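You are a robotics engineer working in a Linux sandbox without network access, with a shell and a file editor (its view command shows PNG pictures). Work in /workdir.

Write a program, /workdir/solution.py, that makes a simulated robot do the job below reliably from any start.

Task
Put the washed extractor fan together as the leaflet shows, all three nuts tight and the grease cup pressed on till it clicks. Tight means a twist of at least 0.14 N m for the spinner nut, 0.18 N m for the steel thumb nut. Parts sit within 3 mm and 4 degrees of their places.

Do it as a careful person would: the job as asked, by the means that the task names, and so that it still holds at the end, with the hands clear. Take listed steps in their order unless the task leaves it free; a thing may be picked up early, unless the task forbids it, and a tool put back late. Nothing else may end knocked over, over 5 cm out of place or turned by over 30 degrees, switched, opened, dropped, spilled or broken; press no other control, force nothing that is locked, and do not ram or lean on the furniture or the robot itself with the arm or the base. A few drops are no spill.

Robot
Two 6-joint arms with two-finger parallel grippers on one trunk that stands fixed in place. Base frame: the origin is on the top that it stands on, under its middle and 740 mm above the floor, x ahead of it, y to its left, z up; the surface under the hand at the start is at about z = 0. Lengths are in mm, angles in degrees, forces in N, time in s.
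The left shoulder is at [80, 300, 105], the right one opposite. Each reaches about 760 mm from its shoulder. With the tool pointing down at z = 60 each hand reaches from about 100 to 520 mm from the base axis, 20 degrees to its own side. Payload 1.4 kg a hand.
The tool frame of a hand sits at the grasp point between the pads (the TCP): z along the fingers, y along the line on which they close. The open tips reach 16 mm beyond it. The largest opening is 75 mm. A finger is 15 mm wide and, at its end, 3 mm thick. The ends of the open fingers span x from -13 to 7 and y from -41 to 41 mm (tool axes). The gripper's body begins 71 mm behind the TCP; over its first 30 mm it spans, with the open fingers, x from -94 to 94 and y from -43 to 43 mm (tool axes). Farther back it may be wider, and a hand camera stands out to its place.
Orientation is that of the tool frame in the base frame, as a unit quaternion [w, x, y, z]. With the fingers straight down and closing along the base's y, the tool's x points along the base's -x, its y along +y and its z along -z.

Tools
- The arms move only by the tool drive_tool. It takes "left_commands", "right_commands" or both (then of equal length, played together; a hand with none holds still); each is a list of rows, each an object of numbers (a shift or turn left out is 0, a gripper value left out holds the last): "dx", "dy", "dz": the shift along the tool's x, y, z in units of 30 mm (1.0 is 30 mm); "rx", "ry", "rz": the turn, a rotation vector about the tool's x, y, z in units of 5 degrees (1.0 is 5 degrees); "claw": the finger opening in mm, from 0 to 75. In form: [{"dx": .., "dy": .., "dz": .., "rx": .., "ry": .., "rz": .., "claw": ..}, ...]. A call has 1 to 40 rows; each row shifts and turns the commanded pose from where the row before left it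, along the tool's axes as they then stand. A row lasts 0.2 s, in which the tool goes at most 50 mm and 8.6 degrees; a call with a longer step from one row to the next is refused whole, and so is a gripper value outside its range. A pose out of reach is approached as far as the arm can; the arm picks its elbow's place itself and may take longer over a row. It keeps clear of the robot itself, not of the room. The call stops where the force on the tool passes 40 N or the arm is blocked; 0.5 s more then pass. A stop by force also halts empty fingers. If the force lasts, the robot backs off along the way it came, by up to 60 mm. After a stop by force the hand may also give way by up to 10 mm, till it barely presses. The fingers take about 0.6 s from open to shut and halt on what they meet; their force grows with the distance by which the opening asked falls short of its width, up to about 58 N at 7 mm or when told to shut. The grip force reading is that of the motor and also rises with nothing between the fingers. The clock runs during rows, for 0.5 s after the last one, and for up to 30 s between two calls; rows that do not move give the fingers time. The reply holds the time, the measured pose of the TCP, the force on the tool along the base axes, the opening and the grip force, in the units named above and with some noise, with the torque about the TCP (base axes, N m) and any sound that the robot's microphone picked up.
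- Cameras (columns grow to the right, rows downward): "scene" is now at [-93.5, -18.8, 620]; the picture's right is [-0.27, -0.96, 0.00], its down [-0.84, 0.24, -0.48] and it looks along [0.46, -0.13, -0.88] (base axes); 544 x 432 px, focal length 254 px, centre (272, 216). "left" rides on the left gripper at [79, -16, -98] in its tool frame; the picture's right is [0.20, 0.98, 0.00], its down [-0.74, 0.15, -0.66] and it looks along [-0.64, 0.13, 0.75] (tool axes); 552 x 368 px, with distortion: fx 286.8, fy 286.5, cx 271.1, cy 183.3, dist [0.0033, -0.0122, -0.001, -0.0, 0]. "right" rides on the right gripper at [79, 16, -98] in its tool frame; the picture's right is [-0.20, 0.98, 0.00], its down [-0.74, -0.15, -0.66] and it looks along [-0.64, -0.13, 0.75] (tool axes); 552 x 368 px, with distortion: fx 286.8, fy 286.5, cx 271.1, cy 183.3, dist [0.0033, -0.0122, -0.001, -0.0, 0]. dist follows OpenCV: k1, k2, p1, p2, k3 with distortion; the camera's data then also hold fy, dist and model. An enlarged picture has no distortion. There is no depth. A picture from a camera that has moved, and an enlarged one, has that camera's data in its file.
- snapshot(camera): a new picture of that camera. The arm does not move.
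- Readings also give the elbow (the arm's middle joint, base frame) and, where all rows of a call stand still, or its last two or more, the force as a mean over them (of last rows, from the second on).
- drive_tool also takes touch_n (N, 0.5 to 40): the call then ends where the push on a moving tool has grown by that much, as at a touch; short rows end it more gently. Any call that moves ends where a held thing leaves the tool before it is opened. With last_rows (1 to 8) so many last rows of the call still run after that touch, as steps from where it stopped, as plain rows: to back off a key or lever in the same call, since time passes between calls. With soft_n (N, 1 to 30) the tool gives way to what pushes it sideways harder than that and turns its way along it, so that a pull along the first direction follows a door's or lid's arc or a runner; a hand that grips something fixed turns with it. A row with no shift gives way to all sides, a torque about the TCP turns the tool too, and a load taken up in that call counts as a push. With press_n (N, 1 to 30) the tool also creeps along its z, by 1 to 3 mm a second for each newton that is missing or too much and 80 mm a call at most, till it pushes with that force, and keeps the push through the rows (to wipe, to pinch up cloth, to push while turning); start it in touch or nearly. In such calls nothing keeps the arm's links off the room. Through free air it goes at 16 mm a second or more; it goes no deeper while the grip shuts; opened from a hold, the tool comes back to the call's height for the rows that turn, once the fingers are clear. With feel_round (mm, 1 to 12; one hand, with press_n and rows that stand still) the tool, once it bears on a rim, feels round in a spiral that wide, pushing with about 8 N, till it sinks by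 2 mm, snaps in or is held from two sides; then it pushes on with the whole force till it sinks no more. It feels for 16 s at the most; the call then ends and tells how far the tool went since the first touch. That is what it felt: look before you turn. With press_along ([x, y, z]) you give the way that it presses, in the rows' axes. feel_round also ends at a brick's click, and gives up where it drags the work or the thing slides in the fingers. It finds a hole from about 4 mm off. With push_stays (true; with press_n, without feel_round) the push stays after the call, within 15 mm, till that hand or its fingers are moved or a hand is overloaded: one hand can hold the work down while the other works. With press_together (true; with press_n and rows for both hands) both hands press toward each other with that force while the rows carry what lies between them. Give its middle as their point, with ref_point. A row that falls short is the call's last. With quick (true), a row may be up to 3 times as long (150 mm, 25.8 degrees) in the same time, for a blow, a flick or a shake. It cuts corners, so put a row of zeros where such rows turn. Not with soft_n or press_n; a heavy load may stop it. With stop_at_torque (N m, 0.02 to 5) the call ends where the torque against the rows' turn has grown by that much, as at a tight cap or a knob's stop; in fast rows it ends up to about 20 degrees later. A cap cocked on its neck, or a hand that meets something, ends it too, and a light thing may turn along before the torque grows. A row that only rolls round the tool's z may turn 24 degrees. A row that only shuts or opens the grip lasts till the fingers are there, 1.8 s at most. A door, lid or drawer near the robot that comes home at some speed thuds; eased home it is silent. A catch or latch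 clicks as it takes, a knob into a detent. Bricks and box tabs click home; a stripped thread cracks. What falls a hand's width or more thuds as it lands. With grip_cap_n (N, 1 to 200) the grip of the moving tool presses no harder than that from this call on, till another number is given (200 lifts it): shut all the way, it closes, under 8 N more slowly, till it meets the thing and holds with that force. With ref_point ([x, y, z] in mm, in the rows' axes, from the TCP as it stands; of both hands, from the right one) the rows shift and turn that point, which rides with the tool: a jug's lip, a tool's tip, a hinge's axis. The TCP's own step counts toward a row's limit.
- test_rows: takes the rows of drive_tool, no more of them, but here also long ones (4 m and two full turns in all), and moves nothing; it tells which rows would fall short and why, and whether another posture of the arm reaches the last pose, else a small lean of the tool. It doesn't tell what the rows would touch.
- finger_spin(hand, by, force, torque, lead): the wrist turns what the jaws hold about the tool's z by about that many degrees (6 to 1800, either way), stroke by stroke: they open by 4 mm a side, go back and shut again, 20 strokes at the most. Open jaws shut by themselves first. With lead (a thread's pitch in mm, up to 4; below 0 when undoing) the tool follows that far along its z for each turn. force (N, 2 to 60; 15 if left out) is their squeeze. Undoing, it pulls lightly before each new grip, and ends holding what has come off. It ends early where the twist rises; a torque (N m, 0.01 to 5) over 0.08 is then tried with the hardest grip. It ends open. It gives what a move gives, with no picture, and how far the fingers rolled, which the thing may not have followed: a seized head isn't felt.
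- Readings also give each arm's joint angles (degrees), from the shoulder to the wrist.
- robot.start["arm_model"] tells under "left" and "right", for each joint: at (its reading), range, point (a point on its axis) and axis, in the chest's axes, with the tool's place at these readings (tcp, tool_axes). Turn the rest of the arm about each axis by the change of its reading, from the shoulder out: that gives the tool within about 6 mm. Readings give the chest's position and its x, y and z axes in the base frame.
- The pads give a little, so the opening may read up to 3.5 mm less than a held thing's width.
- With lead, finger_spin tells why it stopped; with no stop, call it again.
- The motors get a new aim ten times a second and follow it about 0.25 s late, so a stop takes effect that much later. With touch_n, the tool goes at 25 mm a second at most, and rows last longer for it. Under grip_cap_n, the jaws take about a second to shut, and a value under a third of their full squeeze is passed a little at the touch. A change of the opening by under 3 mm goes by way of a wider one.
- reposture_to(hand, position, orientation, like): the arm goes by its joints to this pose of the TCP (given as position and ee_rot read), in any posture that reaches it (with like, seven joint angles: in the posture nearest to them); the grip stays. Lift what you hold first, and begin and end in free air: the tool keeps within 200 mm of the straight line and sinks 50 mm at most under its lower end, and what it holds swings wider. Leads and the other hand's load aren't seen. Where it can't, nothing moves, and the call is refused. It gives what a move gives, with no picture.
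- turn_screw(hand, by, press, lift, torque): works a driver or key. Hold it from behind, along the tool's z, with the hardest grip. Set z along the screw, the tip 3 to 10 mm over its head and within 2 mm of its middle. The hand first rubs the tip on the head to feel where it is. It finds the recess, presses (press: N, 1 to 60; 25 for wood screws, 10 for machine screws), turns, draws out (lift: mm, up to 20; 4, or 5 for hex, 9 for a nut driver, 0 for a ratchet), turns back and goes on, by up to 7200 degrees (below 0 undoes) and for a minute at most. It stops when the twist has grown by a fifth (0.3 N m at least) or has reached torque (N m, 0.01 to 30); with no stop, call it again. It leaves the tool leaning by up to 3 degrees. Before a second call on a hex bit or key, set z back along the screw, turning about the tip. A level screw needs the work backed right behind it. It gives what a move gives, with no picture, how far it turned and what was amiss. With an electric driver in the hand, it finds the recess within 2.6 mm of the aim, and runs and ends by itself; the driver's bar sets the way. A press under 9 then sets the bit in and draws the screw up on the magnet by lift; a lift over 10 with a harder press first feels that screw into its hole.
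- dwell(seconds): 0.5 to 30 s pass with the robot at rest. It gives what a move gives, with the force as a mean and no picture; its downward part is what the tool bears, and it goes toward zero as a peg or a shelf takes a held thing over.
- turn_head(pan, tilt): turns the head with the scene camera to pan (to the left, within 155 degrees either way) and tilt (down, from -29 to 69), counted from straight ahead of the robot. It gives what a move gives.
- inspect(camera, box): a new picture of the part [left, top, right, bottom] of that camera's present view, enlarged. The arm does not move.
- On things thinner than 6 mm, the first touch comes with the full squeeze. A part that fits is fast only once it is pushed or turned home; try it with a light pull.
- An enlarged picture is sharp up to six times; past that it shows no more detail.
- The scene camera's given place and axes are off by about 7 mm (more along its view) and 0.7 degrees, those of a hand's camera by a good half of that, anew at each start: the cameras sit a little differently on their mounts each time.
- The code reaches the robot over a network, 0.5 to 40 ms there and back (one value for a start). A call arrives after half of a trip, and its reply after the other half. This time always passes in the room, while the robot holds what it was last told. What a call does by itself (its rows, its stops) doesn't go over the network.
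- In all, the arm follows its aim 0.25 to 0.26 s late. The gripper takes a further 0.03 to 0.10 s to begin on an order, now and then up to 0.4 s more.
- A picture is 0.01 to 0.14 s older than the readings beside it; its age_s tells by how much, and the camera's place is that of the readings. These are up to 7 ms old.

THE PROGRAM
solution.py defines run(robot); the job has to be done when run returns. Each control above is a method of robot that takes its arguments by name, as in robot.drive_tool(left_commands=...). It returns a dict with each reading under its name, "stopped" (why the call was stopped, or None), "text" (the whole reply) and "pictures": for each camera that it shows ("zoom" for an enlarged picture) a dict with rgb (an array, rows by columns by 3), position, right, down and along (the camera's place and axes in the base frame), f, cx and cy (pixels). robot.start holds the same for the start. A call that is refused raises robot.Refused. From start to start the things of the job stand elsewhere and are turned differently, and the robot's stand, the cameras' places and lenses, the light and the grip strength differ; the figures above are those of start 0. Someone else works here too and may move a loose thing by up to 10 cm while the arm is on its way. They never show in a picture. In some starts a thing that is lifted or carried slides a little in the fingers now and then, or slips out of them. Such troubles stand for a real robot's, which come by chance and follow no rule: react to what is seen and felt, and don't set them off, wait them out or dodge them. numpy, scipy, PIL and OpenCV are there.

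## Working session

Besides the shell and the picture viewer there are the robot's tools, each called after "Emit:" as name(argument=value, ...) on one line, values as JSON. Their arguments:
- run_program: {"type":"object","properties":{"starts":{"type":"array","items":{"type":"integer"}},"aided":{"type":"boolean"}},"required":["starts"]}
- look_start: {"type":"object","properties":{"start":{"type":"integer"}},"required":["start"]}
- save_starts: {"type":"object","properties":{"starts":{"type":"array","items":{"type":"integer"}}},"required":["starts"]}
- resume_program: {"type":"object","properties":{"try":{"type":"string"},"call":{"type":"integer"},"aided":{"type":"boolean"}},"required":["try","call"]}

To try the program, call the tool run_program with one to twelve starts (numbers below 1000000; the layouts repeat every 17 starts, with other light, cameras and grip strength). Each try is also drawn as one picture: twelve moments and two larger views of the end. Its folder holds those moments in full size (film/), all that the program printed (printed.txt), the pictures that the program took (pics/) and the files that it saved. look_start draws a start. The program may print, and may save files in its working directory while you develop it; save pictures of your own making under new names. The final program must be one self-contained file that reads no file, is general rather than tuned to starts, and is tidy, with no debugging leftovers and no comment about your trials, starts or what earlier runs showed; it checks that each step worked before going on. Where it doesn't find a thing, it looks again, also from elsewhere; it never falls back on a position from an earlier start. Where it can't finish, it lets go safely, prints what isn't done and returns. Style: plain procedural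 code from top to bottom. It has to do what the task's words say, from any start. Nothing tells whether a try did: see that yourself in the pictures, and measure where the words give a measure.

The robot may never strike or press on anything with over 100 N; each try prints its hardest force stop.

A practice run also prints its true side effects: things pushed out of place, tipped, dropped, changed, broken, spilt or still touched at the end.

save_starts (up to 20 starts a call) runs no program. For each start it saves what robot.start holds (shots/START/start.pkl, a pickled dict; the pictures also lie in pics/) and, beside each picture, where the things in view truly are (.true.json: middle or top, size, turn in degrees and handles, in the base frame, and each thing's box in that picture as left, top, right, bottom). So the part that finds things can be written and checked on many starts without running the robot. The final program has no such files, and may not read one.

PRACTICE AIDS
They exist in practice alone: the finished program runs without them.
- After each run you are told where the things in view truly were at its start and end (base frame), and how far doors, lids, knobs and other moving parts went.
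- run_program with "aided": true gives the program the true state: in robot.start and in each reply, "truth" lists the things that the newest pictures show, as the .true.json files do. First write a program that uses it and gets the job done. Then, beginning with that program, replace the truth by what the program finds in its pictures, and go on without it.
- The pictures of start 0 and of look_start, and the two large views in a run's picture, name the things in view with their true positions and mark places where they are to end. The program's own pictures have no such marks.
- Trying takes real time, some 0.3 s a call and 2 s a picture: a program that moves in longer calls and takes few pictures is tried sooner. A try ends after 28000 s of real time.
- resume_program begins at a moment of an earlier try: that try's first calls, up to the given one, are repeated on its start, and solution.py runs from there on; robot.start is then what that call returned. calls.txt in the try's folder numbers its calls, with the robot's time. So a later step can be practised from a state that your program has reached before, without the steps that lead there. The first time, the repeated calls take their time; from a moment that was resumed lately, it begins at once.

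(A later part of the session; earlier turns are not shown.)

```bash
cd /workdir && sed -n 1100,1560p solution.py
```

```text
def ranked(picture, name, guesses, reach, rough=False):
    return [T for _, T in sorted((slid_over_table(picture, name, T, reach, rough) for T in guesses), key=lambda option: -option[0])]


def refined(picture, name, T, lean, rough=False):
    """The marks and the pose of a part that lies at about T; the last mark is the share of its girth that shows all round."""
    shape = round_edges(name) if rough else shape_of(name)
    half = shift(z=shape['height'] / 2)
    place = lambda x: shift(*x[:3]) @ T @ half @ pose(rot(x[3:])) @ inv(half)
    layers = [(picture, shape, lambda x: inv(picture['pose']) @ place(x))] + scenery(picture, [name])
    loose = max(1, lean / 5) ** 2
    x, marks = align(layers, [4 * loose, 4 * loose, 3 * loose, lean, lean, 3], 2 + (loose - 1) * shape['radius'] / 50, rounds=8)
    return *marks[0][:2], min(marks[0][2].mean(), 1.3 * marks[0][2].min()) / (2 * np.pi * shape['radius']), place(x)


def propped_up(picture, name, point, reach):
    """The best fit of a part that rests aslant on other things, its middle seen within reach mm of a point."""
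    half, uv = shift(z=shape_of(name)['height'] / 2), project(picture, point)
    on_plate = norm(apply(inv(S['at']['plate']), point)[:2]) < 110
    rises = np.array([6, 28, 52][:3 if on_plate else 1] if kind(name) in SMALL else [10, 35, 65, 95])
    axes = [side * axis for side in ((1, -1) if kind(name) in ('spinner', 'thumb', 'cup') else (1,)) for axis in SLANTS
            if abs(axis @ unit(picture['pose'][:3, 3] - point)) > 0.3]
    guesses = [pose(swing(UP, axis), at_height(picture, uv, z)) @ inv(half)
               for z in ground_under(point) + half[2, 3] + rises for axis in axes]
    rough, sights, fits = [], [], []
    for T in ranked(picture, name, guesses, reach, True):
        sights.append(at_height(picture, project(picture, middle(name, T)), point[2]))
        if len(rough) < 12 and (norm(np.array(sights) - sights[-1]) < 14).sum() <= (2 if name == 'wheel' else 6):
            rough.append(refined(picture, name, T, 10, True))
    for *_, T in sorted(rough, key=lambda fit: -fit[2])[:3]:
        turned = ranked(picture, name, [T @ pose(rz(spin)) for spin in SPINS.get(name, (0,))], 2)
        fits += [refined(picture, name, T, lean) for T in turned[:2] for lean in (5, 10)]
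    return max(fits, key=lambda fit: fit[2])


def match(picture, name, point, reach, known=(), witness=None, aslant=True):
    """The best fit of a part whose middle is seen within reach mm of a point.

    Known poses are tried as well. A witness, a picture from elsewhere, helps to tell which way it lies."""
    half, guesses = shift(z=shape_of(name)['height'] / 2), []
    for axis, height in ways_to_lie(name, point):
        place = at_height(picture, project(picture, point), height)
        guesses += [pose(swing(UP, axis) @ rz(spin), place) @ inv(half) for spin in SPINS.get(name, (0,))]
    known = [shift(z=rise) @ T for T in known for rise in ((0,) if tilt_of(T) < 15 else range(-18, 19, 6))]
    order = ranked(picture, name, guesses, reach)
    chosen = ranked(picture, name, known, reach)[:3] + order[:4] + [T for T in order[4:] if tilt_of(T) < 1][:2]
    fits = [refined(picture, name, T, 2.5 if tilt_of(T) < 12 else 5) for T in chosen]
    if aslant and not plain(max(fits, key=lambda fit: fit[2])):
        fits.append(propped_up(picture, name, point, reach))
    second = lambda T: refined(witness, name, slid_over_table(witness, name, T, 10)[1], 2)[2] if witness else 0
    return max(fits, key=lambda fit: fit[2] + second(fit[3]) - 0.06 * (tilt_of(fit[3]) > 36))


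# ---------------------------------------------------------------- finding the things

BY_SIZE = ('cowl', 'guard', 'wheel', 'cup', 'spacer', 'spinner', 'thumb 1', 'thumb 2')


def panorama():
    """The scene camera's view of the table, pieced together from enlarged pictures."""
    height, width = S['start']['pictures']['scene']['rgb'].shape[:2]
    boxes = [[[i * width // 4, j * height // 4, (i + 1) * width // 4, (j + 1) * height // 4] for i in range(4)] for j in range(3)]
    tiles = [[add_gradients(dict(act('inspect', camera='scene', box=box)['pictures']['zoom'])) for box in row] for row in boxes]
    first = tiles[0][0]
    axes = Rotation.from_matrix(np.stack([first[axis] for axis in ('right', 'down', 'along')], 1))
    S.setdefault('scene', pose(axes.as_matrix(), first['position']))
    picture = dict(first, pose=S['scene'], camera='scene', grain=np.median([tile['grain'] for row in tiles for tile in row]))
    for layer in ('rgb', 'gx', 'gy'):
        picture[layer] = np.vstack([np.hstack([tile.pop(layer) for tile in row]) for row in tiles])
    picture['mask'] = mask_robot(picture)
    return picture


def table_grid(pitch, z):
    return np.stack(np.meshgrid(np.arange(-80.0, 760, pitch), np.arange(-780.0, 780, pitch), [z]), -1)[:, :, 0]


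def sweep(picture, shape, places):
    """How well a shape's circles and lines match the picture, with the shape at each of these places."""
    points, ways, _ = outline(dict(shape, walls=()), UP, shape['radius'] / 4)
    eye, (f, cx, cy) = inv(picture['pose']), np.float32([picture['f'], picture['cx'], picture['cy']])
    field = edge_field(picture, max(1.5, round(0.55 * norm(places[0, 1] - places[0, 0]) * f / picture['pose'][2, 3])))
    X, Y, Z = cv2.split(np.float32(apply(eye, places)))
    score = 0
    for point, way in zip(np.float32(points @ eye[:3, :3].T), np.float32(ways @ eye[:3, :3].T)):
        depth = np.maximum(Z + point[2], 5)
        x, y = (X + point[0]) / depth, (Y + point[1]) / depth
        a, b = way[1] - y * way[2], x * way[2] - way[0]
        A, B = cv2.split(cv2.remap(field, x * f + cx, y * f + cy, cv2.INTER_NEAREST))
        score += (A * (a * a - b * b) + B * (2 * a * b)) / (a * a + b * b + 1e-6)
    return score / (1000 * len(points))


def peaks(score, places, apart):
    """The places at which the score is highest within so many steps, the best first."""
    top = (score >= cv2.dilate(score, np.ones((2 * apart + 1, 2 * apart + 1), np.uint8))) & (score > 0.01)
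    return places[top][np.argsort(-score[top])][:400]


def find_board(picture):
    places = table_grid(4, BOARD_TOP)
    red, green, blue = np.moveaxis(sample(picture['rgb'], project(picture, places)).astype(np.float32), -1, 0)
    bluish = np.float32((blue > 1.2 * red + 3) & (blue > green))
    options = []
    for yaw in range(-20, 21):
        x, y = np.meshgrid(np.arange(-320, 321, 4), np.arange(-480, 481, 4))
        inside = (abs(np.stack([x, y], -1) @ rz(yaw)[:2, :2]) < [160, 450]).all(-1)
        score = cv2.filter2D(bluish, -1, np.float32(inside / inside.sum()), borderType=cv2.BORDER_CONSTANT)
        options.append((score.max(), pose(rz(yaw), places.reshape(-1, 3)[score.argmax()] * [1, 1, 0])))
    share, S['board'] = max(options, key=lambda option: option[0])
    demand(share > 0.3, 'the board is not found')


def find_plate(picture):
    """Finds the plate roughly: its middle by the rings that show on it, then its turn by its outline."""
    top = next((name for name in ('guard', 'cowl') if name in S['fitted']), 'plate')
    foot = 0 if top == 'plate' else SEATS[top][2, 3]
    rings = dict(radius=60, circles=[(0, 0, r, z + foot) for x, _, r, z in SHAPES[top]['circles'] if x == 0 and r > 15])
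    places, eye, options = table_grid(3, BOARD_TOP), inv(picture['pose']), []
    for place, yaw in itertools.product(peaks(sweep(picture, rings, places), places, 8)[:4], range(0, 360, 3)):
        M = eye @ pose(rz(yaw), place)
        score = slide(picture, SHAPES['plate'], M, 8, [(cover(name), M @ SEATS[name]) for name in S['fitted']], 3)
        options.append((score.max(), pose(rz(yaw), at_height(picture, project(picture, place) + best_shift(score), BOARD_TOP))))
    demand(options, 'the plate is not found')
    return max(options, key=lambda option: option[0])[1]


def level(picture, plate):
    """Corrects the scene camera's pose so that the board lies flat on the table, and places the plate on it."""
    board, eye = S['board'], picture['pose']
    close = photo('scene', apply(plate, hull('plate')), 15)
    layers = [(picture, SHAPES['board'], lambda x: inv(eye @ step(x[:6])) @ board @ step(x[6:12]))]
    layers += [(p, SHAPES['plate'], lambda x: inv(eye @ step(x[:6])) @ plate @ step(x[12:18])) for p in (picture, close)]
    x, marks = align(layers, [6, 6, 10, 0.7, 0.7, 0.7, 15, 15, 0.01, 0.01, 0.01, 2, 15, 15, 0.5, 1, 1, 3], 10, rounds=12)
    demand(min(marks[0][0], marks[2][0]) > 0.45, 'the plate is not found')
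    S['scene'] = picture['pose'] = eye @ step(x[:6])
    S['board'], S['at']['plate'] = board @ step(x[6:12]), plate @ step(x[12:18])


def find_leaflet(picture):
    """Finds the leaflet, which leans back behind the board, so that the hands keep off it."""
    places, options = table_grid(6, 0), []
    for yaw in range(-9, 10, 3):
        T = pose(S['board'][:3, :3] @ rz(yaw - 90) @ rx(60))
        score = sweep(picture, dict(radius=120, lines=apply(T, SHAPES['leaflet']['lines'])), places)
        score *= apply(inv(S['board']), places)[..., 0] > 120
        options.append((score.max(), shift(*places.reshape(-1, 3)[score.argmax()]) @ T))
    S['at']['leaflet'] = max(options, key=lambda option: option[0])[1]


def plate_fit(picture, plate, spread):
    """The marks and the pose of the plate, with what is fitted on it, within about so many mm of a pose."""
    at = lambda x: inv(picture['pose']) @ plate @ step(x)
    layers = [(picture, SHAPES['plate'], at)] + scenery(picture, ['plate'] + S['fitted'])
    layers += [(picture, cover(name), lambda x, name=name: at(x) @ SEATS[name]) for name in S['fitted']]
    x, marks = align(layers, spread * np.array([1, 1, 0.02, 0.02, 0.02, 0.5]), spread, rounds=8)
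    return *marks[0][:2], marks[0][2].mean(), plate @ step(x)


def follow_plate(whole=None):
    """Brings the plate's place up to date, with a view of the whole table however far it has gone; gives how far it has."""
    old = new = S['at']['plate']
    picture = whole or photo('scene', apply(old, hull('plate')), 20)
    still, best = plate_fit(picture, old, 0.02), plate_fit(picture, old, 5)
    if whole and max(still[0], best[0]) < 0.7:
        best = max(best, plate_fit(picture, find_plate(picture), 8), key=lambda fit: fit[2])
    if best[0] > 0.6 and best[2] > 1.15 * max(still[2], 0) + 40:
        new = best[3] @ pose(rz(180 * ((inv(old) @ best[3])[0, 0] < 0)))
    elif still[0] < 0.45 and still[1] > 0.1:
        raise RuntimeError('the plate is not where it was')
    for name in ['plate'] + S['fitted']:
        S['at'][name] = new @ inv(old) @ S['at'][name]
    return norm(apply(new, hull('plate')) - apply(old, hull('plate'))).max()


def thumbnail(picture):
    return np.log(cv2.GaussianBlur(picture['rgb'].astype(np.float32), (0, 0), 2)[::2, ::2] + 20)


def only_new(picture):
    """A panorama with none but the edges that have come since all parts were last accounted for."""
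    change = thumbnail(picture) - S['earlier'][1]
    height, width = change.shape[:2]
    tiles = change.reshape(3, height // 3, 4, width // 4, 3)
    new = abs(tiles - np.median(tiles, (1, 3), keepdims=True)).max(-1).reshape(height, width) > 0.1
    new = cv2.resize(cv2.dilate(np.uint8(new), np.ones((5, 5), np.uint8)), None, fx=2, fy=2)[..., None]
    kept = {key: picture[key] for key in ('rgb', 'mask', 'grain', 'pose', 'camera', 'f', 'cx', 'cy')}
    return dict(kept, gx=picture['gx'] * new, gy=picture['gy'] * new)


def likely_places(picture, name, apart):
    """Where the middle of a part may be seen, judged by its circles and its colour; the likeliest first."""
    shape, pitch = round_edges(name), 4 if name in ('cowl', 'guard') else 2
    places = table_grid(pitch, BOARD_TOP / 2)
    points = peaks(sweep(picture, dict(shape, radius=min(shape['radius'], 40)), places), places, int(apart / pitch))
    points = points + UP * shape['height'] / 2
    return points[has_colour(picture, name, points)]


def doubts(T):
    """How often a hand has found nothing, or something else, at about this place."""
    return sum(norm(T[:3, 3] - point) < 20 for point in S['not there'])


def backing(name, eye, T):
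    """The most proof that a glimpse from another side has given for about this pose of a part."""
    centre, slack = middle(name, T), 6 + shape_of(name)['radius'] / 8
    return max((proof for proof, other_eye, G in S['glimpses'][name] if unit(eye - centre) @ unit(other_eye - centre) < 0.96
                and tilt_of(G, T[:3, 2]) < 12 and norm(middle(name, G) - centre) < slack), default=0)


def fits_of_changes(picture, name):
    """Fits of a part where a panorama has changed; these places are noted for a closer look."""
    new, shape, top = only_new(picture), shape_of(name), ground_under(S['at']['plate'][:3, 3])
    for point in likely_places(new, name, shape['radius'])[:3]:
        on_plate, leaning = (at_height(picture, project(picture, point), z) for z in (top + shape['height'] / 2, 65))
        point = on_plate if ground_under(on_plate) == top else point
        found, share, proof, T = fit = match(new, name, point, 12 + shape['radius'] / 2)
        hint = middle(name, T) if likely(picture, name, fit) else point if kind(name) in SMALL else leaning
        if all(norm(hint - other) > 20 for other in picture['changes']):
            picture['changes'].append(hint)
        yield found, share, proof + 0.15, T


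def search(picture, name):
    """Looks for a loose part all over a picture, and harder where something has changed; gives its pose or None."""
    radius, eye, fits = shape_of(name)['radius'], picture['pose'][:3, 3], []
    settled = lambda least: any(plain(fit) and fit[2] > least and not doubts(fit[3]) for fit in fits)
    points = likely_places(picture, name, 3 + radius / 7)
    for point in points[~covered(points, eye, name)][:8]:
        if not settled(0.6):
            fits.append(match(picture, name, point, 18 if name == 'cowl' else 6, aslant=False))
    if 'hint' in picture and not settled(0.5):
        fits.append(match(picture, name, picture['hint'], 15 + radius / 2))
    if 'changes' in picture and not settled(0.5):
        fits += fits_of_changes(picture, name)
    for *_, T in sorted(S['glimpses'][name], key=lambda glimpse: -glimpse[0])[:3]:
        fits.append(refined(picture, name, slid_over_table(picture, name, T, 6 + radius / 8)[1], 5))
    fits = [fit for fit in fits if likely(picture, name, fit) and doubts(fit[3]) < 2]
    in_all = lambda fit: fit[2] + backing(name, eye, fit[3])
    proven = [fit for fit in fits if sure(picture, name, fit) or in_all(fit) > max(fit[2], 0.3)]
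    S['glimpses'][name] += [(proof, eye, T) for _, _, proof, T in fits]
    return max(proven, key=lambda fit: in_all(fit) - 0.2 * doubts(fit[3]), default=[None])[-1]


def review(picture, wanted):
    """Checks the loose parts' places against a picture, and looks for the wanted ones and those that have gone."""
    loose = [name for name in BY_SIZE if name not in S['fitted'] and name not in S['held'].values()]
    gone = []
    for name in [name for name in loose if name in S['at'] and picture['camera'] == 'scene']:
        fit = refined(picture, name, slid_over_table(picture, name, S['at'][name], 8)[1], 2.5)
        if sure(picture, name, fit):
            S['at'][name] = fit[3]
        elif visible(picture, shape_of(name), inv(picture['pose']) @ S['at'][name], covers(picture, name))[-1] > 0.6:
            gone.append(name)
            del S['at'][name]
    for name in [name for name in loose if name not in S['at'] and name in (*wanted, *gone)]:
        T = search(picture, name)
        if T is not None:
            S['at'][name] = T
            S['hand view'].pop(name, None)


def other_views(hints):
    """Pictures of what the parked arms hide; then, from the hands, close ones of the hints and wide ones of the whole work place."""
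    try:
        for hand in SIDE:
            follow(hand, [STRETCHED[hand]], 40)
        picture = panorama()
    finally:
        for hand in SIDE:
            follow(hand, [PARKED[hand]], 40)
    yield picture
    targets = [*hints, *apply(S['at']['plate'], ring(130, 0, 4)),
               *(arm_base(hand) + [60, 90 * side, 0] for hand, side in SIDE.items()),
               *apply(S['board'], grid((-130, 130), (-450, -225, 0, 225, 450), (0,)))]
    for count, target in enumerate(targets if S['calibration'] else ()):
        hand = nearest_hands(target)[0]
        for q in view_postures(hand, target, 2 if count else 4):
            travel(hand, q)
            set_claw(hand, 75)
            if count < len(hints):
                yield dict(photo(hand, target, 45), hint=target)
                yield dict(photo(hand, target, 130), hint=target)
            else:
                yield photo(hand, target, 160)


def survey(*wanted):
    """Brings the places of the plate and the loose parts up to date, and looks from elsewhere for wanted ones that do not show."""
    for hand in SIDE:
        park(hand)
    picture, known = panorama(), set(S['at'])
    S['glimpses'] = {name: [] for name in BY_SIZE}
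    if 'plate' not in S['at']:
        find_board(picture)
        level(picture, find_plate(picture))
        find_leaflet(picture)
    follow_plate(picture)
    if S['earlier'][1] is not None:
        picture['changes'] = []
    for view in itertools.chain([picture], other_views(picture.get('changes', []))):
        review(view, wanted)
        if all(name in S['at'] for name in wanted):
            if wanted and S['earlier'][0] != len(S['fitted']) and known <= set(S['at']):
                S['earlier'] = len(S['fitted']), thumbnail(picture)
            return
    S['not there'].clear()


def locate(name):
    """The pose of a loose part, after a close look at how it lies, or None."""
    survey(name)
    if name not in S['at']:
        return None
    T = S['at'][name]
    picture = S['scene view'][name] = photo('scene', apply(T, hull(name)), 20)
    fit = match(picture, name, middle(name, T), 6, [T], S['hand view'].get(name))
    S['at'][name] = grounded(picture, name, fit[3] if sure(picture, name, fit) else T)
    return S['at'][name]


# ---------------------------------------------------------------- picking up and putting down

# how high the fingertips are on a part, and how wide it is there
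GRASPS = {'spacer': (2.0, 24), 'wheel': (21.0, 40), 'spinner': (3.5, 30), 'cowl': (68.0, 3),
          'guard': (7.0, 44), 'thumb': (4.0, 26), 'cup': (14.0, 54)}
SEATS = {'spacer': shift(z=36), 'wheel': shift(z=46), 'spinner': shift(z=78), 'cowl': shift(z=12), 'guard': shift(z=102),
         'thumb 1': shift(STUD_X, 0, 107), 'thumb 2': shift(-STUD_X, 0, 107), 'cup': shift(z=107)}
# how far over its seat a part first meets what it goes on
ENTRY = {'spacer': 54, 'wheel': 44, 'spinner': 12, 'cowl': 86, 'guard': 18, 'thumb': 13, 'cup': 15}
# how far over its seat it comes to rest by itself
STOP = {'spinner': 6.5, 'thumb': 7.0, 'cup': 2.5}
LEANS = (10, 15, 5, 20, 25, 0, 30)


def seat_of(name):
    return S['at']['plate'] @ SEATS[name]


def way_out(name, place):
    """How far a part at this place must rise to be well clear of what it goes on."""
    x, y, rise = (inv(seat_of(name)) @ place)[:3, 3]
    return max(22, (ENTRY[kind(name)] + 20 - rise) * (np.hypot(x, y) < 25))


def grasp_of(name, lean, side=1):
    """The pose of a part in the frame of the tool that holds it, leaning against its axis by so much."""
    if abs(lean) > 45:
        return shift(z=11) @ inv(pose(ry(-lean) @ DOWN, [0, 0, shape_of(name)['height'] / 2 + 2 * (kind(name) == 'thumb')]))
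    height = GRASPS[kind(name)][0] + 6.3 * abs(np.sin(np.radians(lean)))
    return shift(*FINGER_TIP) @ inv(pose(ry(-lean) @ DOWN, [0, side * 80 * (name == 'cowl'), height]))


def sides_of(name):
    return (1, -1) if name == 'cowl' else (1,)


def wide_for(name, spare):
    return min(75.0, GRASPS[kind(name)][1] + 2 * spare)


def failures(hand, T, turn=360.0):
    """How often this hand has failed to pick something up at about this place, turned by at most so much from pose T."""
    return sum(who == hand and norm(T[:2, 3] - F[:2, 3]) < 90 and norm(turn_of(inv(F) @ T)) < turn for who, F in S['failed grasps'])


def ease(hand, T, name, spare, rise):
    """How well the open hand can be at pose T, and so far above it; below zero it cannot."""
    q, width = joints_for(hand, T), wide_for(name, spare)
    high = q if leeway(q) < 2.5 else joints_for(hand, shift(z=rise) @ T)
    reach = min(leeway(q), leeway(high))
    if reach < 2.5:
        return reach - 100
    fingers = apply(T, finger_points(width))
    room = min(gap(fingers + 8 * UP, skip=[name], ground=False) - 2, gap(apply(T, HAND_BODY), skip=[name]) - 6,
               (min(self_gap(hand, q, width), self_gap(hand, high, width)) - 6) / 2)
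    if room < 0 or gap(fingers, skip=[name]) < -0.5:
        return min(room, 0) - 1
    return (1 + min(reach, 10) / 10 + min(room, 8) / 6 - abs(q[5]) / 300 - abs(q[4]) / 200) * 0.7 ** failures(hand, T, 18)


def best_turn(hand, name, place, grip, turns, spare, rise, shown=0.0):
    """Of the tool poses that hold a part at place, turned about its axis, the easiest, and how easy it is.

    shown is the worth of a view between the fingers for the scene camera."""
    def worth(T):
        easy = ease(hand, T, name, spare, rise)
        across = abs(unit((S['scene'] - T)[:2, 3]) @ T[:2, 1])
        return easy * (1 - shown * np.clip(across / 0.4 - 1, 0, 1))

    tools = [place @ pose(rz(turn)) @ inv(grip) for turn in turns]
    return max(((worth(T), T) for T in tools), key=lambda option: option[0])


def best_offer(hand, name, grip):
    turns = (0, 180) if name == 'guard' else range(0, 360, 10)
    return best_turn(hand, name, seat_of(name), grip, turns, 5, ENTRY[kind(name)] + 10, 0.15 * (kind(name) in SMALL))


def plan_grasp(hand, name, place):
    """How easy it is to take a part at this place so that the hand can also fit it, and the tool pose for that."""
    best = (0, None)
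    for rank, lean in enumerate(LEANS):
        for side, spin in itertools.product(sides_of(name), range(0, 180, 10) if name == 'guard' else (0,)):
            grip = grasp_of(name, lean, side) @ pose(rz(spin))
            putting = best_offer(hand, name, grip)[0] * 0.96 ** rank
            if putting > best[0]:
                taking, T = best_turn(hand, name, place, grip, (0, 180) if name == 'guard' else range(0, 360, 10), 9, 12)
                best = max(best, (min(taking * 1.2 * 0.96 ** rank, putting), T), key=lambda option: option[0])
    return best


def sight(hand, name, reach):
    """Finds a resting part anew with the hand's camera."""
    T = S['at'][name]
    picture = photo(hand, apply(T, hull(name)), reach + 6)
    fit = match(picture, name, middle(name, T), reach, [T], S['scene view'].get(name))
    if fit[0] < 0.58 or twin_there(picture, name, fit[3]):
        S['not there'].append(S['at'].pop(name)[:3, 3])
        raise RuntimeError('the %s is not where it was' % name)
    demand(fit[1] > 0.25, 'too little of the %s shows' % name)
    S['at'][name], S['hand view'][name] = fit[3], picture
    return fit[3]


def grips(hand, name):
    """Whether the shut fingers stand as far apart as they do on this part."""
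    return opening(hand) > 1 and abs(opening(hand) + 1.2 - GRASPS[kind(name)][1]) < 4


def check_hold(hand):
    """Measures how the part sits in the fingers, in which it may have slid or swung."""
    name, pad, eye = S['held'][hand], shift(z=10), inv(S['mount'][hand])
    demand(grips(hand, name), 'the %s has left the fingers' % name)
    shape, old = shape_of(name), S['grip'][hand]
    picture = photo(hand, apply(tool_now(hand) @ old, hull(name)), 14)
    moved = lambda x: pad @ step(x) @ inv(pad) @ old
    slips = [np.array([x, 0, z, 0, pitch, 0.0]) for x, z, pitch in grid(range(-9, 10, 3), range(-3, 13, 3), range(-24, 25, 4))]
    slips.sort(key=lambda x: -slide(picture, shape, eye @ moved(x), 0, blur=5).max())
    fits, sigma = [], [2, 0.5, 2, 4 if name == 'cowl' else 1.5, 3, 2]
    for slip in [np.zeros(6)] + slips[:3]:
        x, marks = align([(picture, shape, lambda x: eye @ moved(slip + x))], sigma, 3, rounds=9)
        fits.append((marks[0][2].mean() * (1 if slip.any() else 1.15), marks[0][0], slip + x))
    _, found, slip = max(fits, key=lambda fit: fit[0])
    demand(found >= 0.5, 'the %s is not held as it should be' % name)
    S['grip'][hand] = moved(slip)


def pick(hand, name, tool):
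    """Takes hold of a part with the tool at about this pose, and lifts it."""
    planned = S['at'][name]
    S['failed grasps'].append((hand, tool))
    depth = apply(planned, hull(name))[:, 2].max() - apply(tool, FINGER_TIP)[2]
    hover(hand, tool, depth + 35, wide_for(name, 9))
    for rise, reach in ((depth + 6, 18), (3, 5)):
        seen = sight(hand, name, reach)
        spin = wrap(heading((inv(planned) @ seen)[:3, 0]), 180) if name == 'guard' else 0
        upright = np.eye(3) if kind(name) in SMALL and tilt_of(seen) < 8 else swing(planned[:3, 2], seen[:3, 2])
```

```bash
cd /workdir && sed -n 1560,2020p solution.py
```

```text
        upright = np.eye(3) if kind(name) in SMALL and tilt_of(seen) < 8 else swing(planned[:3, 2], seen[:3, 2])
        goal = pose(upright @ rz(spin), middle(name, seen)) @ shift(*-middle(name, planned)) @ tool
        if tilt_of(seen, planned[:3, 2]) > 14 or gap(apply(goal, carried_points(hand)) + 6 * UP, skip=[name], ground=False) < -2:
            S['not there'].append(planned[:3, 3])
            raise RuntimeError('the %s lies otherwise than it seemed' % name)
        glide(hand, raised(hand, goal, rise), 10 if reach > 5 else 6)
    settle(hand, goal, within=0.8)
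    set_claw(hand, 0)
    if not grips(hand, name):
        S['not there'].append(S['at'][name][:3, 3])
        raise RuntimeError('the fingers missed the %s' % name)
    grip = inv(tool_now(hand)) @ S['at'].pop(name)
    del S['hand view'][name]
    between = middle(name, inv(tool) @ planned)[1] - middle(name, grip)[1]
    S['held'][hand], S['grip'][hand] = name, shift(y=between) @ grip
    lift(hand, way_out(name, planned))
    if (tool_now(hand) - goal)[2, 3] < 9:
        S['not there'].append(planned[:3, 3])
        S['held'][hand] = None
        raise RuntimeError('what seemed to be the %s does not come away' % name)
    check_hold(hand)
    S['failed grasps'].pop()
    S['not there'].clear()


def let_go(hand, place):
    """Opens the fingers, leaves the part at place and draws the hand up clear of it."""
    name, T = S['held'][hand], tool_now(hand)
    S['held'][hand], S['at'][name] = None, place
    lean_on(hand, 0)
    set_claw(hand, wide_for(name, 6))
    lift(hand, max(apply(place, hull(name))[:, 2].max() - apply(T, FINGER_TIP)[2], 0) + 16)


def lower_till_it_rests(hand, T, spare):
    """Lowers the tool to pose T, and on by up to so many mm, till it stays behind its aim because the part is borne."""
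    glide(hand, shift(z=2) @ T, 5)
    for depth in np.arange(1.5, spare + 1, 2.5):
        glide(hand, shift(z=-depth) @ T, 2)
        if (apply(tool_now(hand), FINGER_TIP) - apply(T, FINGER_TIP))[2] + depth > 1.8:
            break


def room_for(name, points):
    plate = box_gap(apply(inv(S['at']['plate']), points), (-115, -100, -20), (115, 100, 20)).min()
    return min(gap(points + 5 * UP, skip=[name], ground=False), plate)


def free_spots(name, hand, near):
    """Places on flat ground in the hand's reach where a part would stand clear, the handiest first."""
    radius, spots = 85 if name == 'guard' else shape_of(name)['radius'], []
    rim = np.vstack([ring(r, 0, 20) for r in np.linspace(0, radius, 2 + int(radius / 25))])
    fitter = arm_base(nearest_hands(seat_of(name)[:3, 3])[0])
    for point in grid(np.arange(60, 500, 20), np.arange(-560, 561, 20), (0,)):
        beyond = abs(apply(inv(S['board']), point)[:2]) - [160, 450]
        point[2] = BOARD_TOP * (beyond[0] < 0)
        flat = beyond[1] < -25 and (beyond[0] < -25 or radius + 12 < beyond[0] < 110)
        if flat and 150 < norm(point - arm_base(hand)) < 540 + 60 * (name == 'cowl'):
            room = min(room_for(name, rim + point), 45)
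            if room > 10:
                spots.append((abs(norm(point - fitter) - 300) + 0.3 * norm(point - near) - 3 * room, point))
    return [point for _, point in sorted(spots, key=lambda spot: spot[0])]


def landings(hand, name, grip, spots):
    """Tool poses that set a part, so held, down on these spots as upright as the wrist can get it."""
    lean = np.degrees(np.arctan2(grip[0, 2], -grip[2, 2]))
    up = ry(-np.clip(lean, -34, 36)) @ -UP if abs(lean) > 36 else grip[:3, 2]
    low = (apply(grip, hull(name)) @ up).min()
    centre = middle(name, grip)
    sole = pose(swing(UP, up), centre + up * (low - centre @ up))
    for spot in spots:
        turns = [turn for turn in range(0, 360, 10) if name != 'guard'
                 or room_for(name, apply(pose(rz(turn), spot) @ inv(sole) @ grip, hull(name))) > 8]
        easy, tool = best_turn(hand, name, shift(*spot), sole, turns, 6, 25) if turns else (0, None)
        if easy > 0:
            yield tool


def move_nearer(name, least):
    """Sets a part that lies awkwardly on a better spot, if a grasp of more than the least ease can do that."""
    place, fitters = S['at'][name], nearest_hands(seat_of(name)[:3, 3])
    tilt, rise, grasps = tilt_of(place), way_out(name, place) - 10, []
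    for hand, lean, side in itertools.product(fitters, range(-180, 180, 5), sides_of(name)):
        for higher in (0, 2.5, 5)[:1 if tilt < 15 else 3] if abs(abs(lean) - tilt) < 42 else ():
            easy, T = best_turn(hand, name, shift(z=higher) @ place, grasp_of(name, lean, side), range(0, 360, 10), 9, rise)
            if easy > least:
                awkward = max(abs(lean - 5) - 20, 0) / 8 + higher / 4 + failures(hand, place) / 2
                grasps.append((easy + (hand == fitters[0]) - awkward, hand, T))
                break
    spots = {hand: free_spots(name, hand, place[:3, 3])[:60] for hand in fitters}
    for _, hand, T in sorted(grasps, key=lambda option: -option[0])[:12]:
        for tool in itertools.islice(landings(hand, name, inv(T) @ place, spots[hand]), 12):
            landed = tool @ inv(T) @ place
            if tilt_of(landed) > 15 or plan_grasp(fitters[0], name, landed)[0] > least:
                pick(hand, name, T)
                put_down(hand, sorted(spots[hand], key=lambda spot: norm(spot - middle(name, landed))))
                return True
    return False


def put_down(hand, spots):
    """Puts the held part down on the first of these spots that will do."""
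    name = S['held'][hand]
    tool = next(landings(hand, name, S['grip'][hand], spots), None)
    demand(tool is not None, 'there is no place to put the %s down' % name)
    hover(hand, tool, 22)
    lower_till_it_rests(hand, tool, 9)
    let_go(hand, tool @ S['grip'][hand])


# ---------------------------------------------------------------- fitting the parts

ORDER = ('spacer', 'wheel', 'spinner', 'cowl', 'guard', 'thumb 1', 'thumb 2', 'cup')
NUTS = ('spinner', 'thumb')
PITCH = 1.0
LIGHT_GRIP = 28  # N
TIGHT = 0.42  # N m, well over what the nuts must have, since the joints' friction shows in the reading


def on_seat(hand, name):
    """The pose of a part, held or not, in the frame of its seat."""
    return inv(seat_of(name)) @ (tool_now(hand) @ S['grip'][hand] if S['held'][hand] == name else S['at'][name])


def measure(hand, name, reach=3.0):
    """Fits the tool, and a part that is held over the plate or sits on it, to the views of two cameras.

    The plate and the uppermost part on its middle serve as landmarks. Tells whether the part was seen."""
    demand(follow_plate() < 5, 'the plate has moved')
    held, plate, tool, pad = S['held'][hand] == name, S['at']['plate'], tool_now(hand), shift(z=10)
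    part, so_far = seat_of(name) @ on_seat(hand, name), (S['errors'][hand] - S['calibration'][hand])[6:9]
    near = np.vstack([apply(part, hull(name)), apply(seat_of(name) @ shift(z=max(0, ENTRY[kind(name)] - 20)), hull(name))])
    pictures = [photo(hand, near, 12), photo(hand, apply(plate, hull('plate')), 10), photo('scene', near, 30)]
    tool_at = lambda x: shift(*x[:3] - so_far) @ tool @ pose(rot(x[3:6]))
    part_at = lambda x: tool_at(x) @ pad @ step(x[6:12]) @ inv(tool @ pad) @ part if held else part @ step(x[6:12])
    landmark = [other for other in ('guard', 'spinner') if other in S['fitted'] and other != name][:1]
    layers, others = [], []
    for p in pictures:
        eye = (lambda x: inv(S['scene'])) if p['camera'] == 'scene' else (lambda x: inv(tool_at(x) @ S['mount'][hand]))
        layers += [(p, shape_of(name), lambda x, eye=eye: eye(x) @ part_at(x)),
                   (p, SHAPES['plate'], lambda x, eye=eye: eye(x) @ plate)]
        others += [(p, SHAPES[other], lambda x, eye=eye, T=seat_of(other): eye(x) @ T @ step(x[12:])) for other in landmark]
        others += scenery(p, ['plate', name] + landmark)
    spread = [1.5, 0.5, 1.5, 2, 3, 2] if held else [1.5, 1.5, 3, 2, 2, 2]
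    play = 0.8 if 'guard' in landmark else 0.4
    sigma = lambda spread: [1.2, 1.2, 1.2, 0.25, 0.25, 0.25, *spread, play, play, 0.3, 0.15, 0.15, 0.5]
    start = np.r_[so_far, np.zeros(15)]
    fits = [align(layers + others, sigma(spread), reach, start, rounds=9)]
    if not held:
        tool_first, _ = align(layers + others, sigma([0.1] * 6), reach, start)
        fits.append(align(layers + others, sigma(spread), 1.5, tool_first))
    x, marks = max(fits, key=lambda fit: sum(lengths.sum() for _, _, lengths in fit[1]))
    if sum(found * share for found, share, _ in marks[0:6:2]) <= 0.5 * sum(share for _, share, _ in marks[0:6:2]):
        return False
    S['errors'][hand][6:9] += apply(tool_at(x), FINGER_TIP) - apply(tool, FINGER_TIP)
    if held:
        S['grip'][hand] = inv(tool_now(hand)) @ part_at(x)
    else:
        S['at'][name] = part_at(x)
    return True


def offer(hand, name):
    """Brings the held part over its seat; gives the pose, in the plate's frame, in which it is to go on."""
    for _ in range(2):
        easy, tool = best_offer(hand, name, S['grip'][hand])
        demand(easy > 0, 'the %s cannot be fitted as it is held' % name)
        before = S['grip'][hand]
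        hover(hand, tool, ENTRY[kind(name)] + 24)
        check_hold(hand)
        if norm(turn_of(inv(before) @ S['grip'][hand])) < 3:
            break
    return inv(S['at']['plate']) @ tool @ before


def put_on(hand, name):
    """Lines the held part up over its seat and lowers it as far as it goes by itself."""
    entry, stop, seat = ENTRY[kind(name)], STOP.get(kind(name), 0.0), offer(hand, name)
    over = lambda rise, x=0, y=0: S['at']['plate'] @ shift(x, y, rise) @ seat @ inv(S['grip'][hand])
    holes = lambda: apply(S['grip'][hand], [(x, 0, 0) for x in POSTS] if name == 'guard' else [(0, 0, 0)])
    height = lambda: on_seat(hand, name)[2, 3]
    glide(hand, over(entry + 10), 6)
    demand(measure(hand, name, 5), 'the %s is not seen over its seat' % name)
    if name == 'cowl':
        settle(hand, over(entry + 8), holes(), 2)
        glide(hand, over(16), 5)
        entry = 5
    for x, y, _ in [(0, 0, 0), (0, 0, 0), *ring(1.3, 0, 5)]:
        glide(hand, over(entry + 5), 4)
        settle(hand, over(entry + 4), holes(), 1.2)
        demand(measure(hand, name), 'the %s is not seen over its seat' % name)
        settle(hand, over(entry + 2.2, x, y), holes(), 0.45)
        dip(hand, height() - max(entry - 5, stop))
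        glide(hand, over(max(entry - 8, stop - 1)), 2)
        if height() < max(entry - 8, stop) + 3.5:
            lower_till_it_rests(hand, over(stop), 4)
            if height() < stop + min(0.45 * (entry - stop), 3):
                return
    raise RuntimeError('the %s does not go on' % name)


def nut_hold(name, grip, turn, rise):
    return seat_of(name) @ pose(rz(turn), (0, 0, rise)) @ inv(grip)


def widest_stroke(name, rise):
    """The hand and hold that can turn a nut farthest, and the turns at which that stroke begins and ends."""
    best = (0,)
    for rank, hand in enumerate(nearest_hands(seat_of(name)[:3, 3])):
        for lean in range(0, 36, 5):
            grip = shift(z=1) @ grasp_of(name, lean)
            good = [ease(hand, nut_hold(name, grip, turn, 0), name, 6, rise) > 0 for turn in range(0, 360, 5)]
            for first in range(72):
                count = next((k for k in range(41) if not good[(first + k) % 72]), 41)
                if count > 6 and count * (1 - lean / 120) * 0.8 ** rank > best[0]:
                    best = (count * (1 - lean / 120) * 0.8 ** rank, hand, grip, 5 * (first + count - 1), 5 * first)
    demand(best[0], 'there is no room to turn the %s' % name)
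    return best[1:]


def twist_of(hand):
    return S['read'][hand + '_wrist_torque'][2]


def round_nut(hand, name, T, turn, rise=0.0):
    """The joints for the tool pose T carried round a nut's axis."""
    return joints_for(hand, seat_of(name) @ pose(rz(turn), (0, 0, rise)) @ inv(seat_of(name)) @ T)


def tighten(hand, name, room):
    """Turns the gripped nut on by small steps; True once it bears the full twist, or nearly that while the fingers slip round it."""
    first, turn, twists = tool_now(hand), 0.0, [0.15] * 12
    while turn < room and max(twists[-5:]) > 0.1:
        turn += float(np.clip((TIGHT + 0.15 - twists[-1]) / 0.16, 0.7, 3.5))
        if not follow(hand, [round_nut(hand, name, first, -turn)], rest=3, stop_at_torque=1.0):
            break
        twists.append(twist_of(hand))
        if min(twists[-2:]) > TIGHT or np.mean(twists[-12:]) > 0.75 * TIGHT:
            return True
    return False


def screw_down(name):
    """Turns a nut that sits on its thread down, stroke by stroke with a light grip, and tightens it."""
    hand, grip, start, end = widest_stroke(name, STOP[kind(name)] + 1)
    half_way = (start + end) / 2
    turn_now = lambda: half_way + wrap(heading((inv(seat_of(name)) @ tool_now(hand) @ grip)[:3, 0]) - half_way)
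    hover(hand, nut_hold(name, grip, half_way, 0), 34, wide_for(name, 8))
    if not sits(hand, name, STOP[kind(name)]):
        S['fitted'].remove(name)
        raise RuntimeError('the %s has come off its thread' % name)
    rise = float(np.clip(on_seat(hand, name)[2, 3], 0, STOP[kind(name)] + 1))
    glide(hand, nut_hold(name, grip, half_way, rise), 5)
    stiff, drift = False, np.zeros(3)
    for stroke in range(int((rise / PITCH + 2) * 360 / (start - end)) + 3):
        goal = nut_hold(name, grip, start, rise)
        back = [shift(*-drift * t) @ nut_hold(name, grip, turn_now() * (1 - t) + start * t, rise + 8 * t * (1 - t))
                for t in np.linspace(0, 1, 30)[1:]]
        follow(hand, [joints_for(hand, T) for T in back], spin=16)
        drift = np.clip(drift + 0.6 * (apply(tool_now(hand), FINGER_TIP) - apply(goal, FINGER_TIP)), -4, 4)
        settle(hand, goal, within=1.2, tries=3)
        set_claw(hand, 0, 200 if stiff else LIGHT_GRIP)
        demand(grips(hand, name), 'the fingers missed the %s' % name)
        tight = stiff and tighten(hand, name, start - end)
        if not tight:
            if stiff:
                set_claw(hand, 0, LIGHT_GRIP)
            before = turn_now()
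            sink = min(PITCH * (before - end) / 360, rise)
            way = [round_nut(hand, name, tool_now(hand), t * (end - before), -t * sink)
                   for t in np.linspace(0, 1, int(abs(end - before) / 5) + 2)[1:]]
            ran = follow(hand, way, spin=10, push=1.5 if stroke < 3 else 0.5, stop_at_torque=0.12)
            stiff, rise = not ran or twist_of(hand) > 0.17, max(rise - PITCH * (before - turn_now()) / 360, 0)
        lean_on(hand, 0, stop_at_torque=5)
        set_claw(hand, wide_for(name, 7))
        if tight:
            S['at'][name] = seat_of(name)
            lift(hand, 28)
            return hand
    raise RuntimeError('the %s does not get tight' % name)


def press_home(hand):
    """Presses the held cup down, harder and harder, till it clicks."""
    for force in range(6, 37, 3):
        if S['clicked']:
            return
        lean_on(hand, strain(hand, S['q'][hand], middle('cup', S['grip'][hand]), -force), pace=4, rest=2)
    demand(S['clicked'], 'the cup does not click')


def sits(hand, name, rise=0.0):
    """Whether a part is seen on its seat, or at most so far over it."""
    seen, T = measure(hand, name, 5), on_seat(hand, name)
    centred = norm(T[:2, 3]) < (2.6 if name == 'cowl' else 4) and (name != 'guard' or abs(wrap(heading(T[:3, 0]), 180)) < 3)
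    return seen and centred and T[2, 3] < rise + 3.3 and tilt_of(T) < 3.5 + rise / 2


def bring_out(name):
    """Takes the last fitted part off to get at one that may lie under it, and fits it again; tells whether that one came out."""
    last = S['fitted'].pop()
    demand(move_nearer(last, 0), 'the %s cannot be taken off' % last)
    moved = locate(name) is not None and move_nearer(name, 0)
    install(last)
    return moved


def clear_way(name):
    """Moves the nearest thing that may keep the hands from a part; tells whether that was done."""
    distance = lambda other: norm(apply(S['at'][other], hull(other)) - middle(name, S['at'][name])).min()
    fast = [other for other in S['fitted'] if other != S['fitted'][-1] or kind(other) in NUTS]
    for other in sorted((other for other in BY_SIZE if other in S['at'] and other not in (name, *fast)), key=distance):
        if other in S['fitted'] and distance(other) < 45:
            return bring_out(name)
        if other not in S['fitted'] and distance(other) < 60 and move_nearer(other, 0):
            return True
    return False


def fetch(name):
    """Gets a part into a hand that can fit it and gives that hand, or None if the part has slid into its place already."""
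    for hand, other in S['held'].items():
        if other:
            put_down(hand, free_spots(other, hand, tool_now(hand)[:3, 3]))
    for count in range(6):
        place, plans = locate(name), [(0, None, None)]
        if place is None:
            demand(S['fitted'][-1:] == ['wheel'] and bring_out(name), 'the %s is not found' % name)
            continue
        if count == 0 and sum(failures(hand, place) for hand in SIDE) in (2, 5) and clear_way(name):
            continue
        for rank, hand in enumerate(nearest_hands(seat_of(name)[:3, 3])):
            if tilt_of(place) < 15 and plans[-1][0] < 2.4:
                easy, tool = plan_grasp(hand, name, place)
                plans.append((easy * 0.85 ** (rank + failures(hand, place)), hand, tool))
        easy, hand, tool = max(plans, key=lambda plan: plan[0])
        if hand and name != 'cup' and norm(on_seat(hand, name)[:3, 3]) < 15:
            hover(hand, tool, 45, wide_for(name, 9))
            if sits(hand, name, STOP.get(kind(name), 0.0)):
                return None
        elif easy < (1.9 if count < 2 else 0.01) and move_nearer(name, 1.3 * easy):
            continue
        if hand:
            pick(hand, name, tool)
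            return hand
        if not clear_way(name):
            break
    raise RuntimeError('no hand can take the %s' % name)


def install(name):
    """Puts a part in its place and makes it fast."""
    if name not in S['fitted']:
        for earlier in ORDER[len(S['fitted']):ORDER.index(name)]:
            install(earlier)
        hand = next((hand for hand in SIDE if S['held'][hand] == name), None) or fetch(name)
        if hand:
            put_on(hand, name)
            if name == 'cup':
                press_home(hand)
            let_go(hand, tool_now(hand) @ S['grip'][hand])
            demand(S['clicked'] if name == 'cup' else sits(hand, name, STOP.get(kind(name), 0.0)), 'the %s does not sit right' % name)
        S['fitted'].append(name)
    if kind(name) in NUTS:
        demand(sits(screw_down(name), name), 'the %s is tight but not down' % name)


# ---------------------------------------------------------------- the whole job

PATIENCE = 7000  # s, after which a step that fails is not tried again


def begin(robot):
    S.clear()
    S.update({'robot': robot, 'start': robot.start, 'chance': np.random.default_rng(0), 'calibration': {},
              'q': {}, 'play': {}, 'aim': dict.fromkeys(SIDE), 'parked': dict.fromkeys(SIDE, False),
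              'errors': {hand: np.zeros(18) for hand in SIDE}, 'mount': dict(CAMERA_MOUNT),
              'at': {}, 'held': dict.fromkeys(SIDE), 'grip': {}, 'fitted': [], 'clicked': False,
              'scene view': {}, 'hand view': {}, 'earlier': (None, None), 'glimpses': {}, 'not there': [], 'failed grasps': []})
    take_readings(robot.start)


def look_round():
    """Takes the arms out of the way and finds the board, the plate, the leaflet and the parts."""
    for hand in SIDE:
        if not S['parked'][hand]:
            lift(hand, 130, 25)
            follow(hand, [READY, PARKED[hand]], 40)
            S['parked'][hand] = True
    if 'plate' not in S['at']:
        act('turn_head', pan=float(S['chance'].uniform(-15, 15)) if 'scene' in S else 0.0, tilt=60)
        S.pop('scene', None)
    survey(*ORDER)


def back_off(hand, keep):
    """Gets a hand clear after a mishap. A part that is still well held is kept, or else put down."""
    name = S['held'][hand]
    if name and (not grips(hand, name) or S['clicked']):
        place = seat_of(name) @ on_seat(hand, name)
        if norm(on_seat(hand, name)[:2, 3]) < 8:
            S['at'][name] = seat_of(name) @ pose(rz(heading((inv(seat_of(name)) @ place)[:3, 0])), (0, 0, STOP.get(kind(name), 0)))
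        S['fitted'] += [name] * S['clicked']
        name = S['held'][hand] = None
    lean_on(hand, 0, pace=8)
    if not name:
        set_claw(hand, max(opening(hand), 4) + 10)
        return lift(hand, 35)
    lift(hand, way_out(name, tool_now(hand) @ S['grip'][hand]))
    if not keep:
        put_down(hand, free_spots(name, hand, tool_now(hand)[:3, 3]))


def set_down_here(hand):
    """Lowers the held part straight down till something bears it, and lets go."""
    T, grip = tool_now(hand), S['grip'][hand]
    points = apply(T @ grip, hull(S['held'][hand]))
    drop = next(drop for drop in itertools.count() if gap(points - drop * UP) < 1)
    lower_till_it_rests(hand, shift(z=-drop) @ T, 9)
    let_go(hand, tool_now(hand) @ grip)


def recover(keep):
    for hand in SIDE:
        for attempt in range(0 if S['parked'][hand] or 'plate' not in S['at'] else 4):
            try:
                if attempt == 3 and S['held'][hand] and not keep:
                    set_down_here(hand)
                else:
                    back_off(hand, keep)
                break
            except Exception as trouble:
                print('While backing off: %s.' % trouble)


def persist(tries, action, *arguments):
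    """Does a step, and again after each mishap; tells whether it came off."""
    for attempt in range(tries):
        try:
            action(*arguments)
            return True
        except Exception as trouble:
            print('Mishap: %s.' % trouble)
        last = attempt == tries - 1 or S['read']['time_s'] > PATIENCE
        recover(keep=attempt % 2 == 0 and not last)
        if last:
            return False


def run(robot):
    begin(robot)
    to_do = list(ORDER)
    if persist(4, look_round):
        for hand in SIDE:
            persist(3, calibrate, hand)
        while to_do and S['calibration'] and persist(14, install, to_do[0]):
            print('Fitted: %s.' % to_do.pop(0))
        for hand in SIDE:
            persist(3, park, hand)
    print('Not done: %s.' % ', '.join(to_do) if to_do else 'The fan is put together.')
```

```bash
cd /workdir && cmp solution.py dev/final_042.py && echo same && ls -d runs/04[2-9]* && grep -nE "open\(|pickle|truth|DBG|dbg|import os|imwrite|\.save" solution.py; python3 tools/lint.py && echo lint ok
```

```text
same
runs/042_start200
runs/042_start201
runs/042_start202
runs/042_start203
runs/042_start204
runs/042_start205
runs/042_start206
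runs/042_start207
runs/042_start208
runs/042_start209
runs/042_start210
runs/042_start211
lint ok
```

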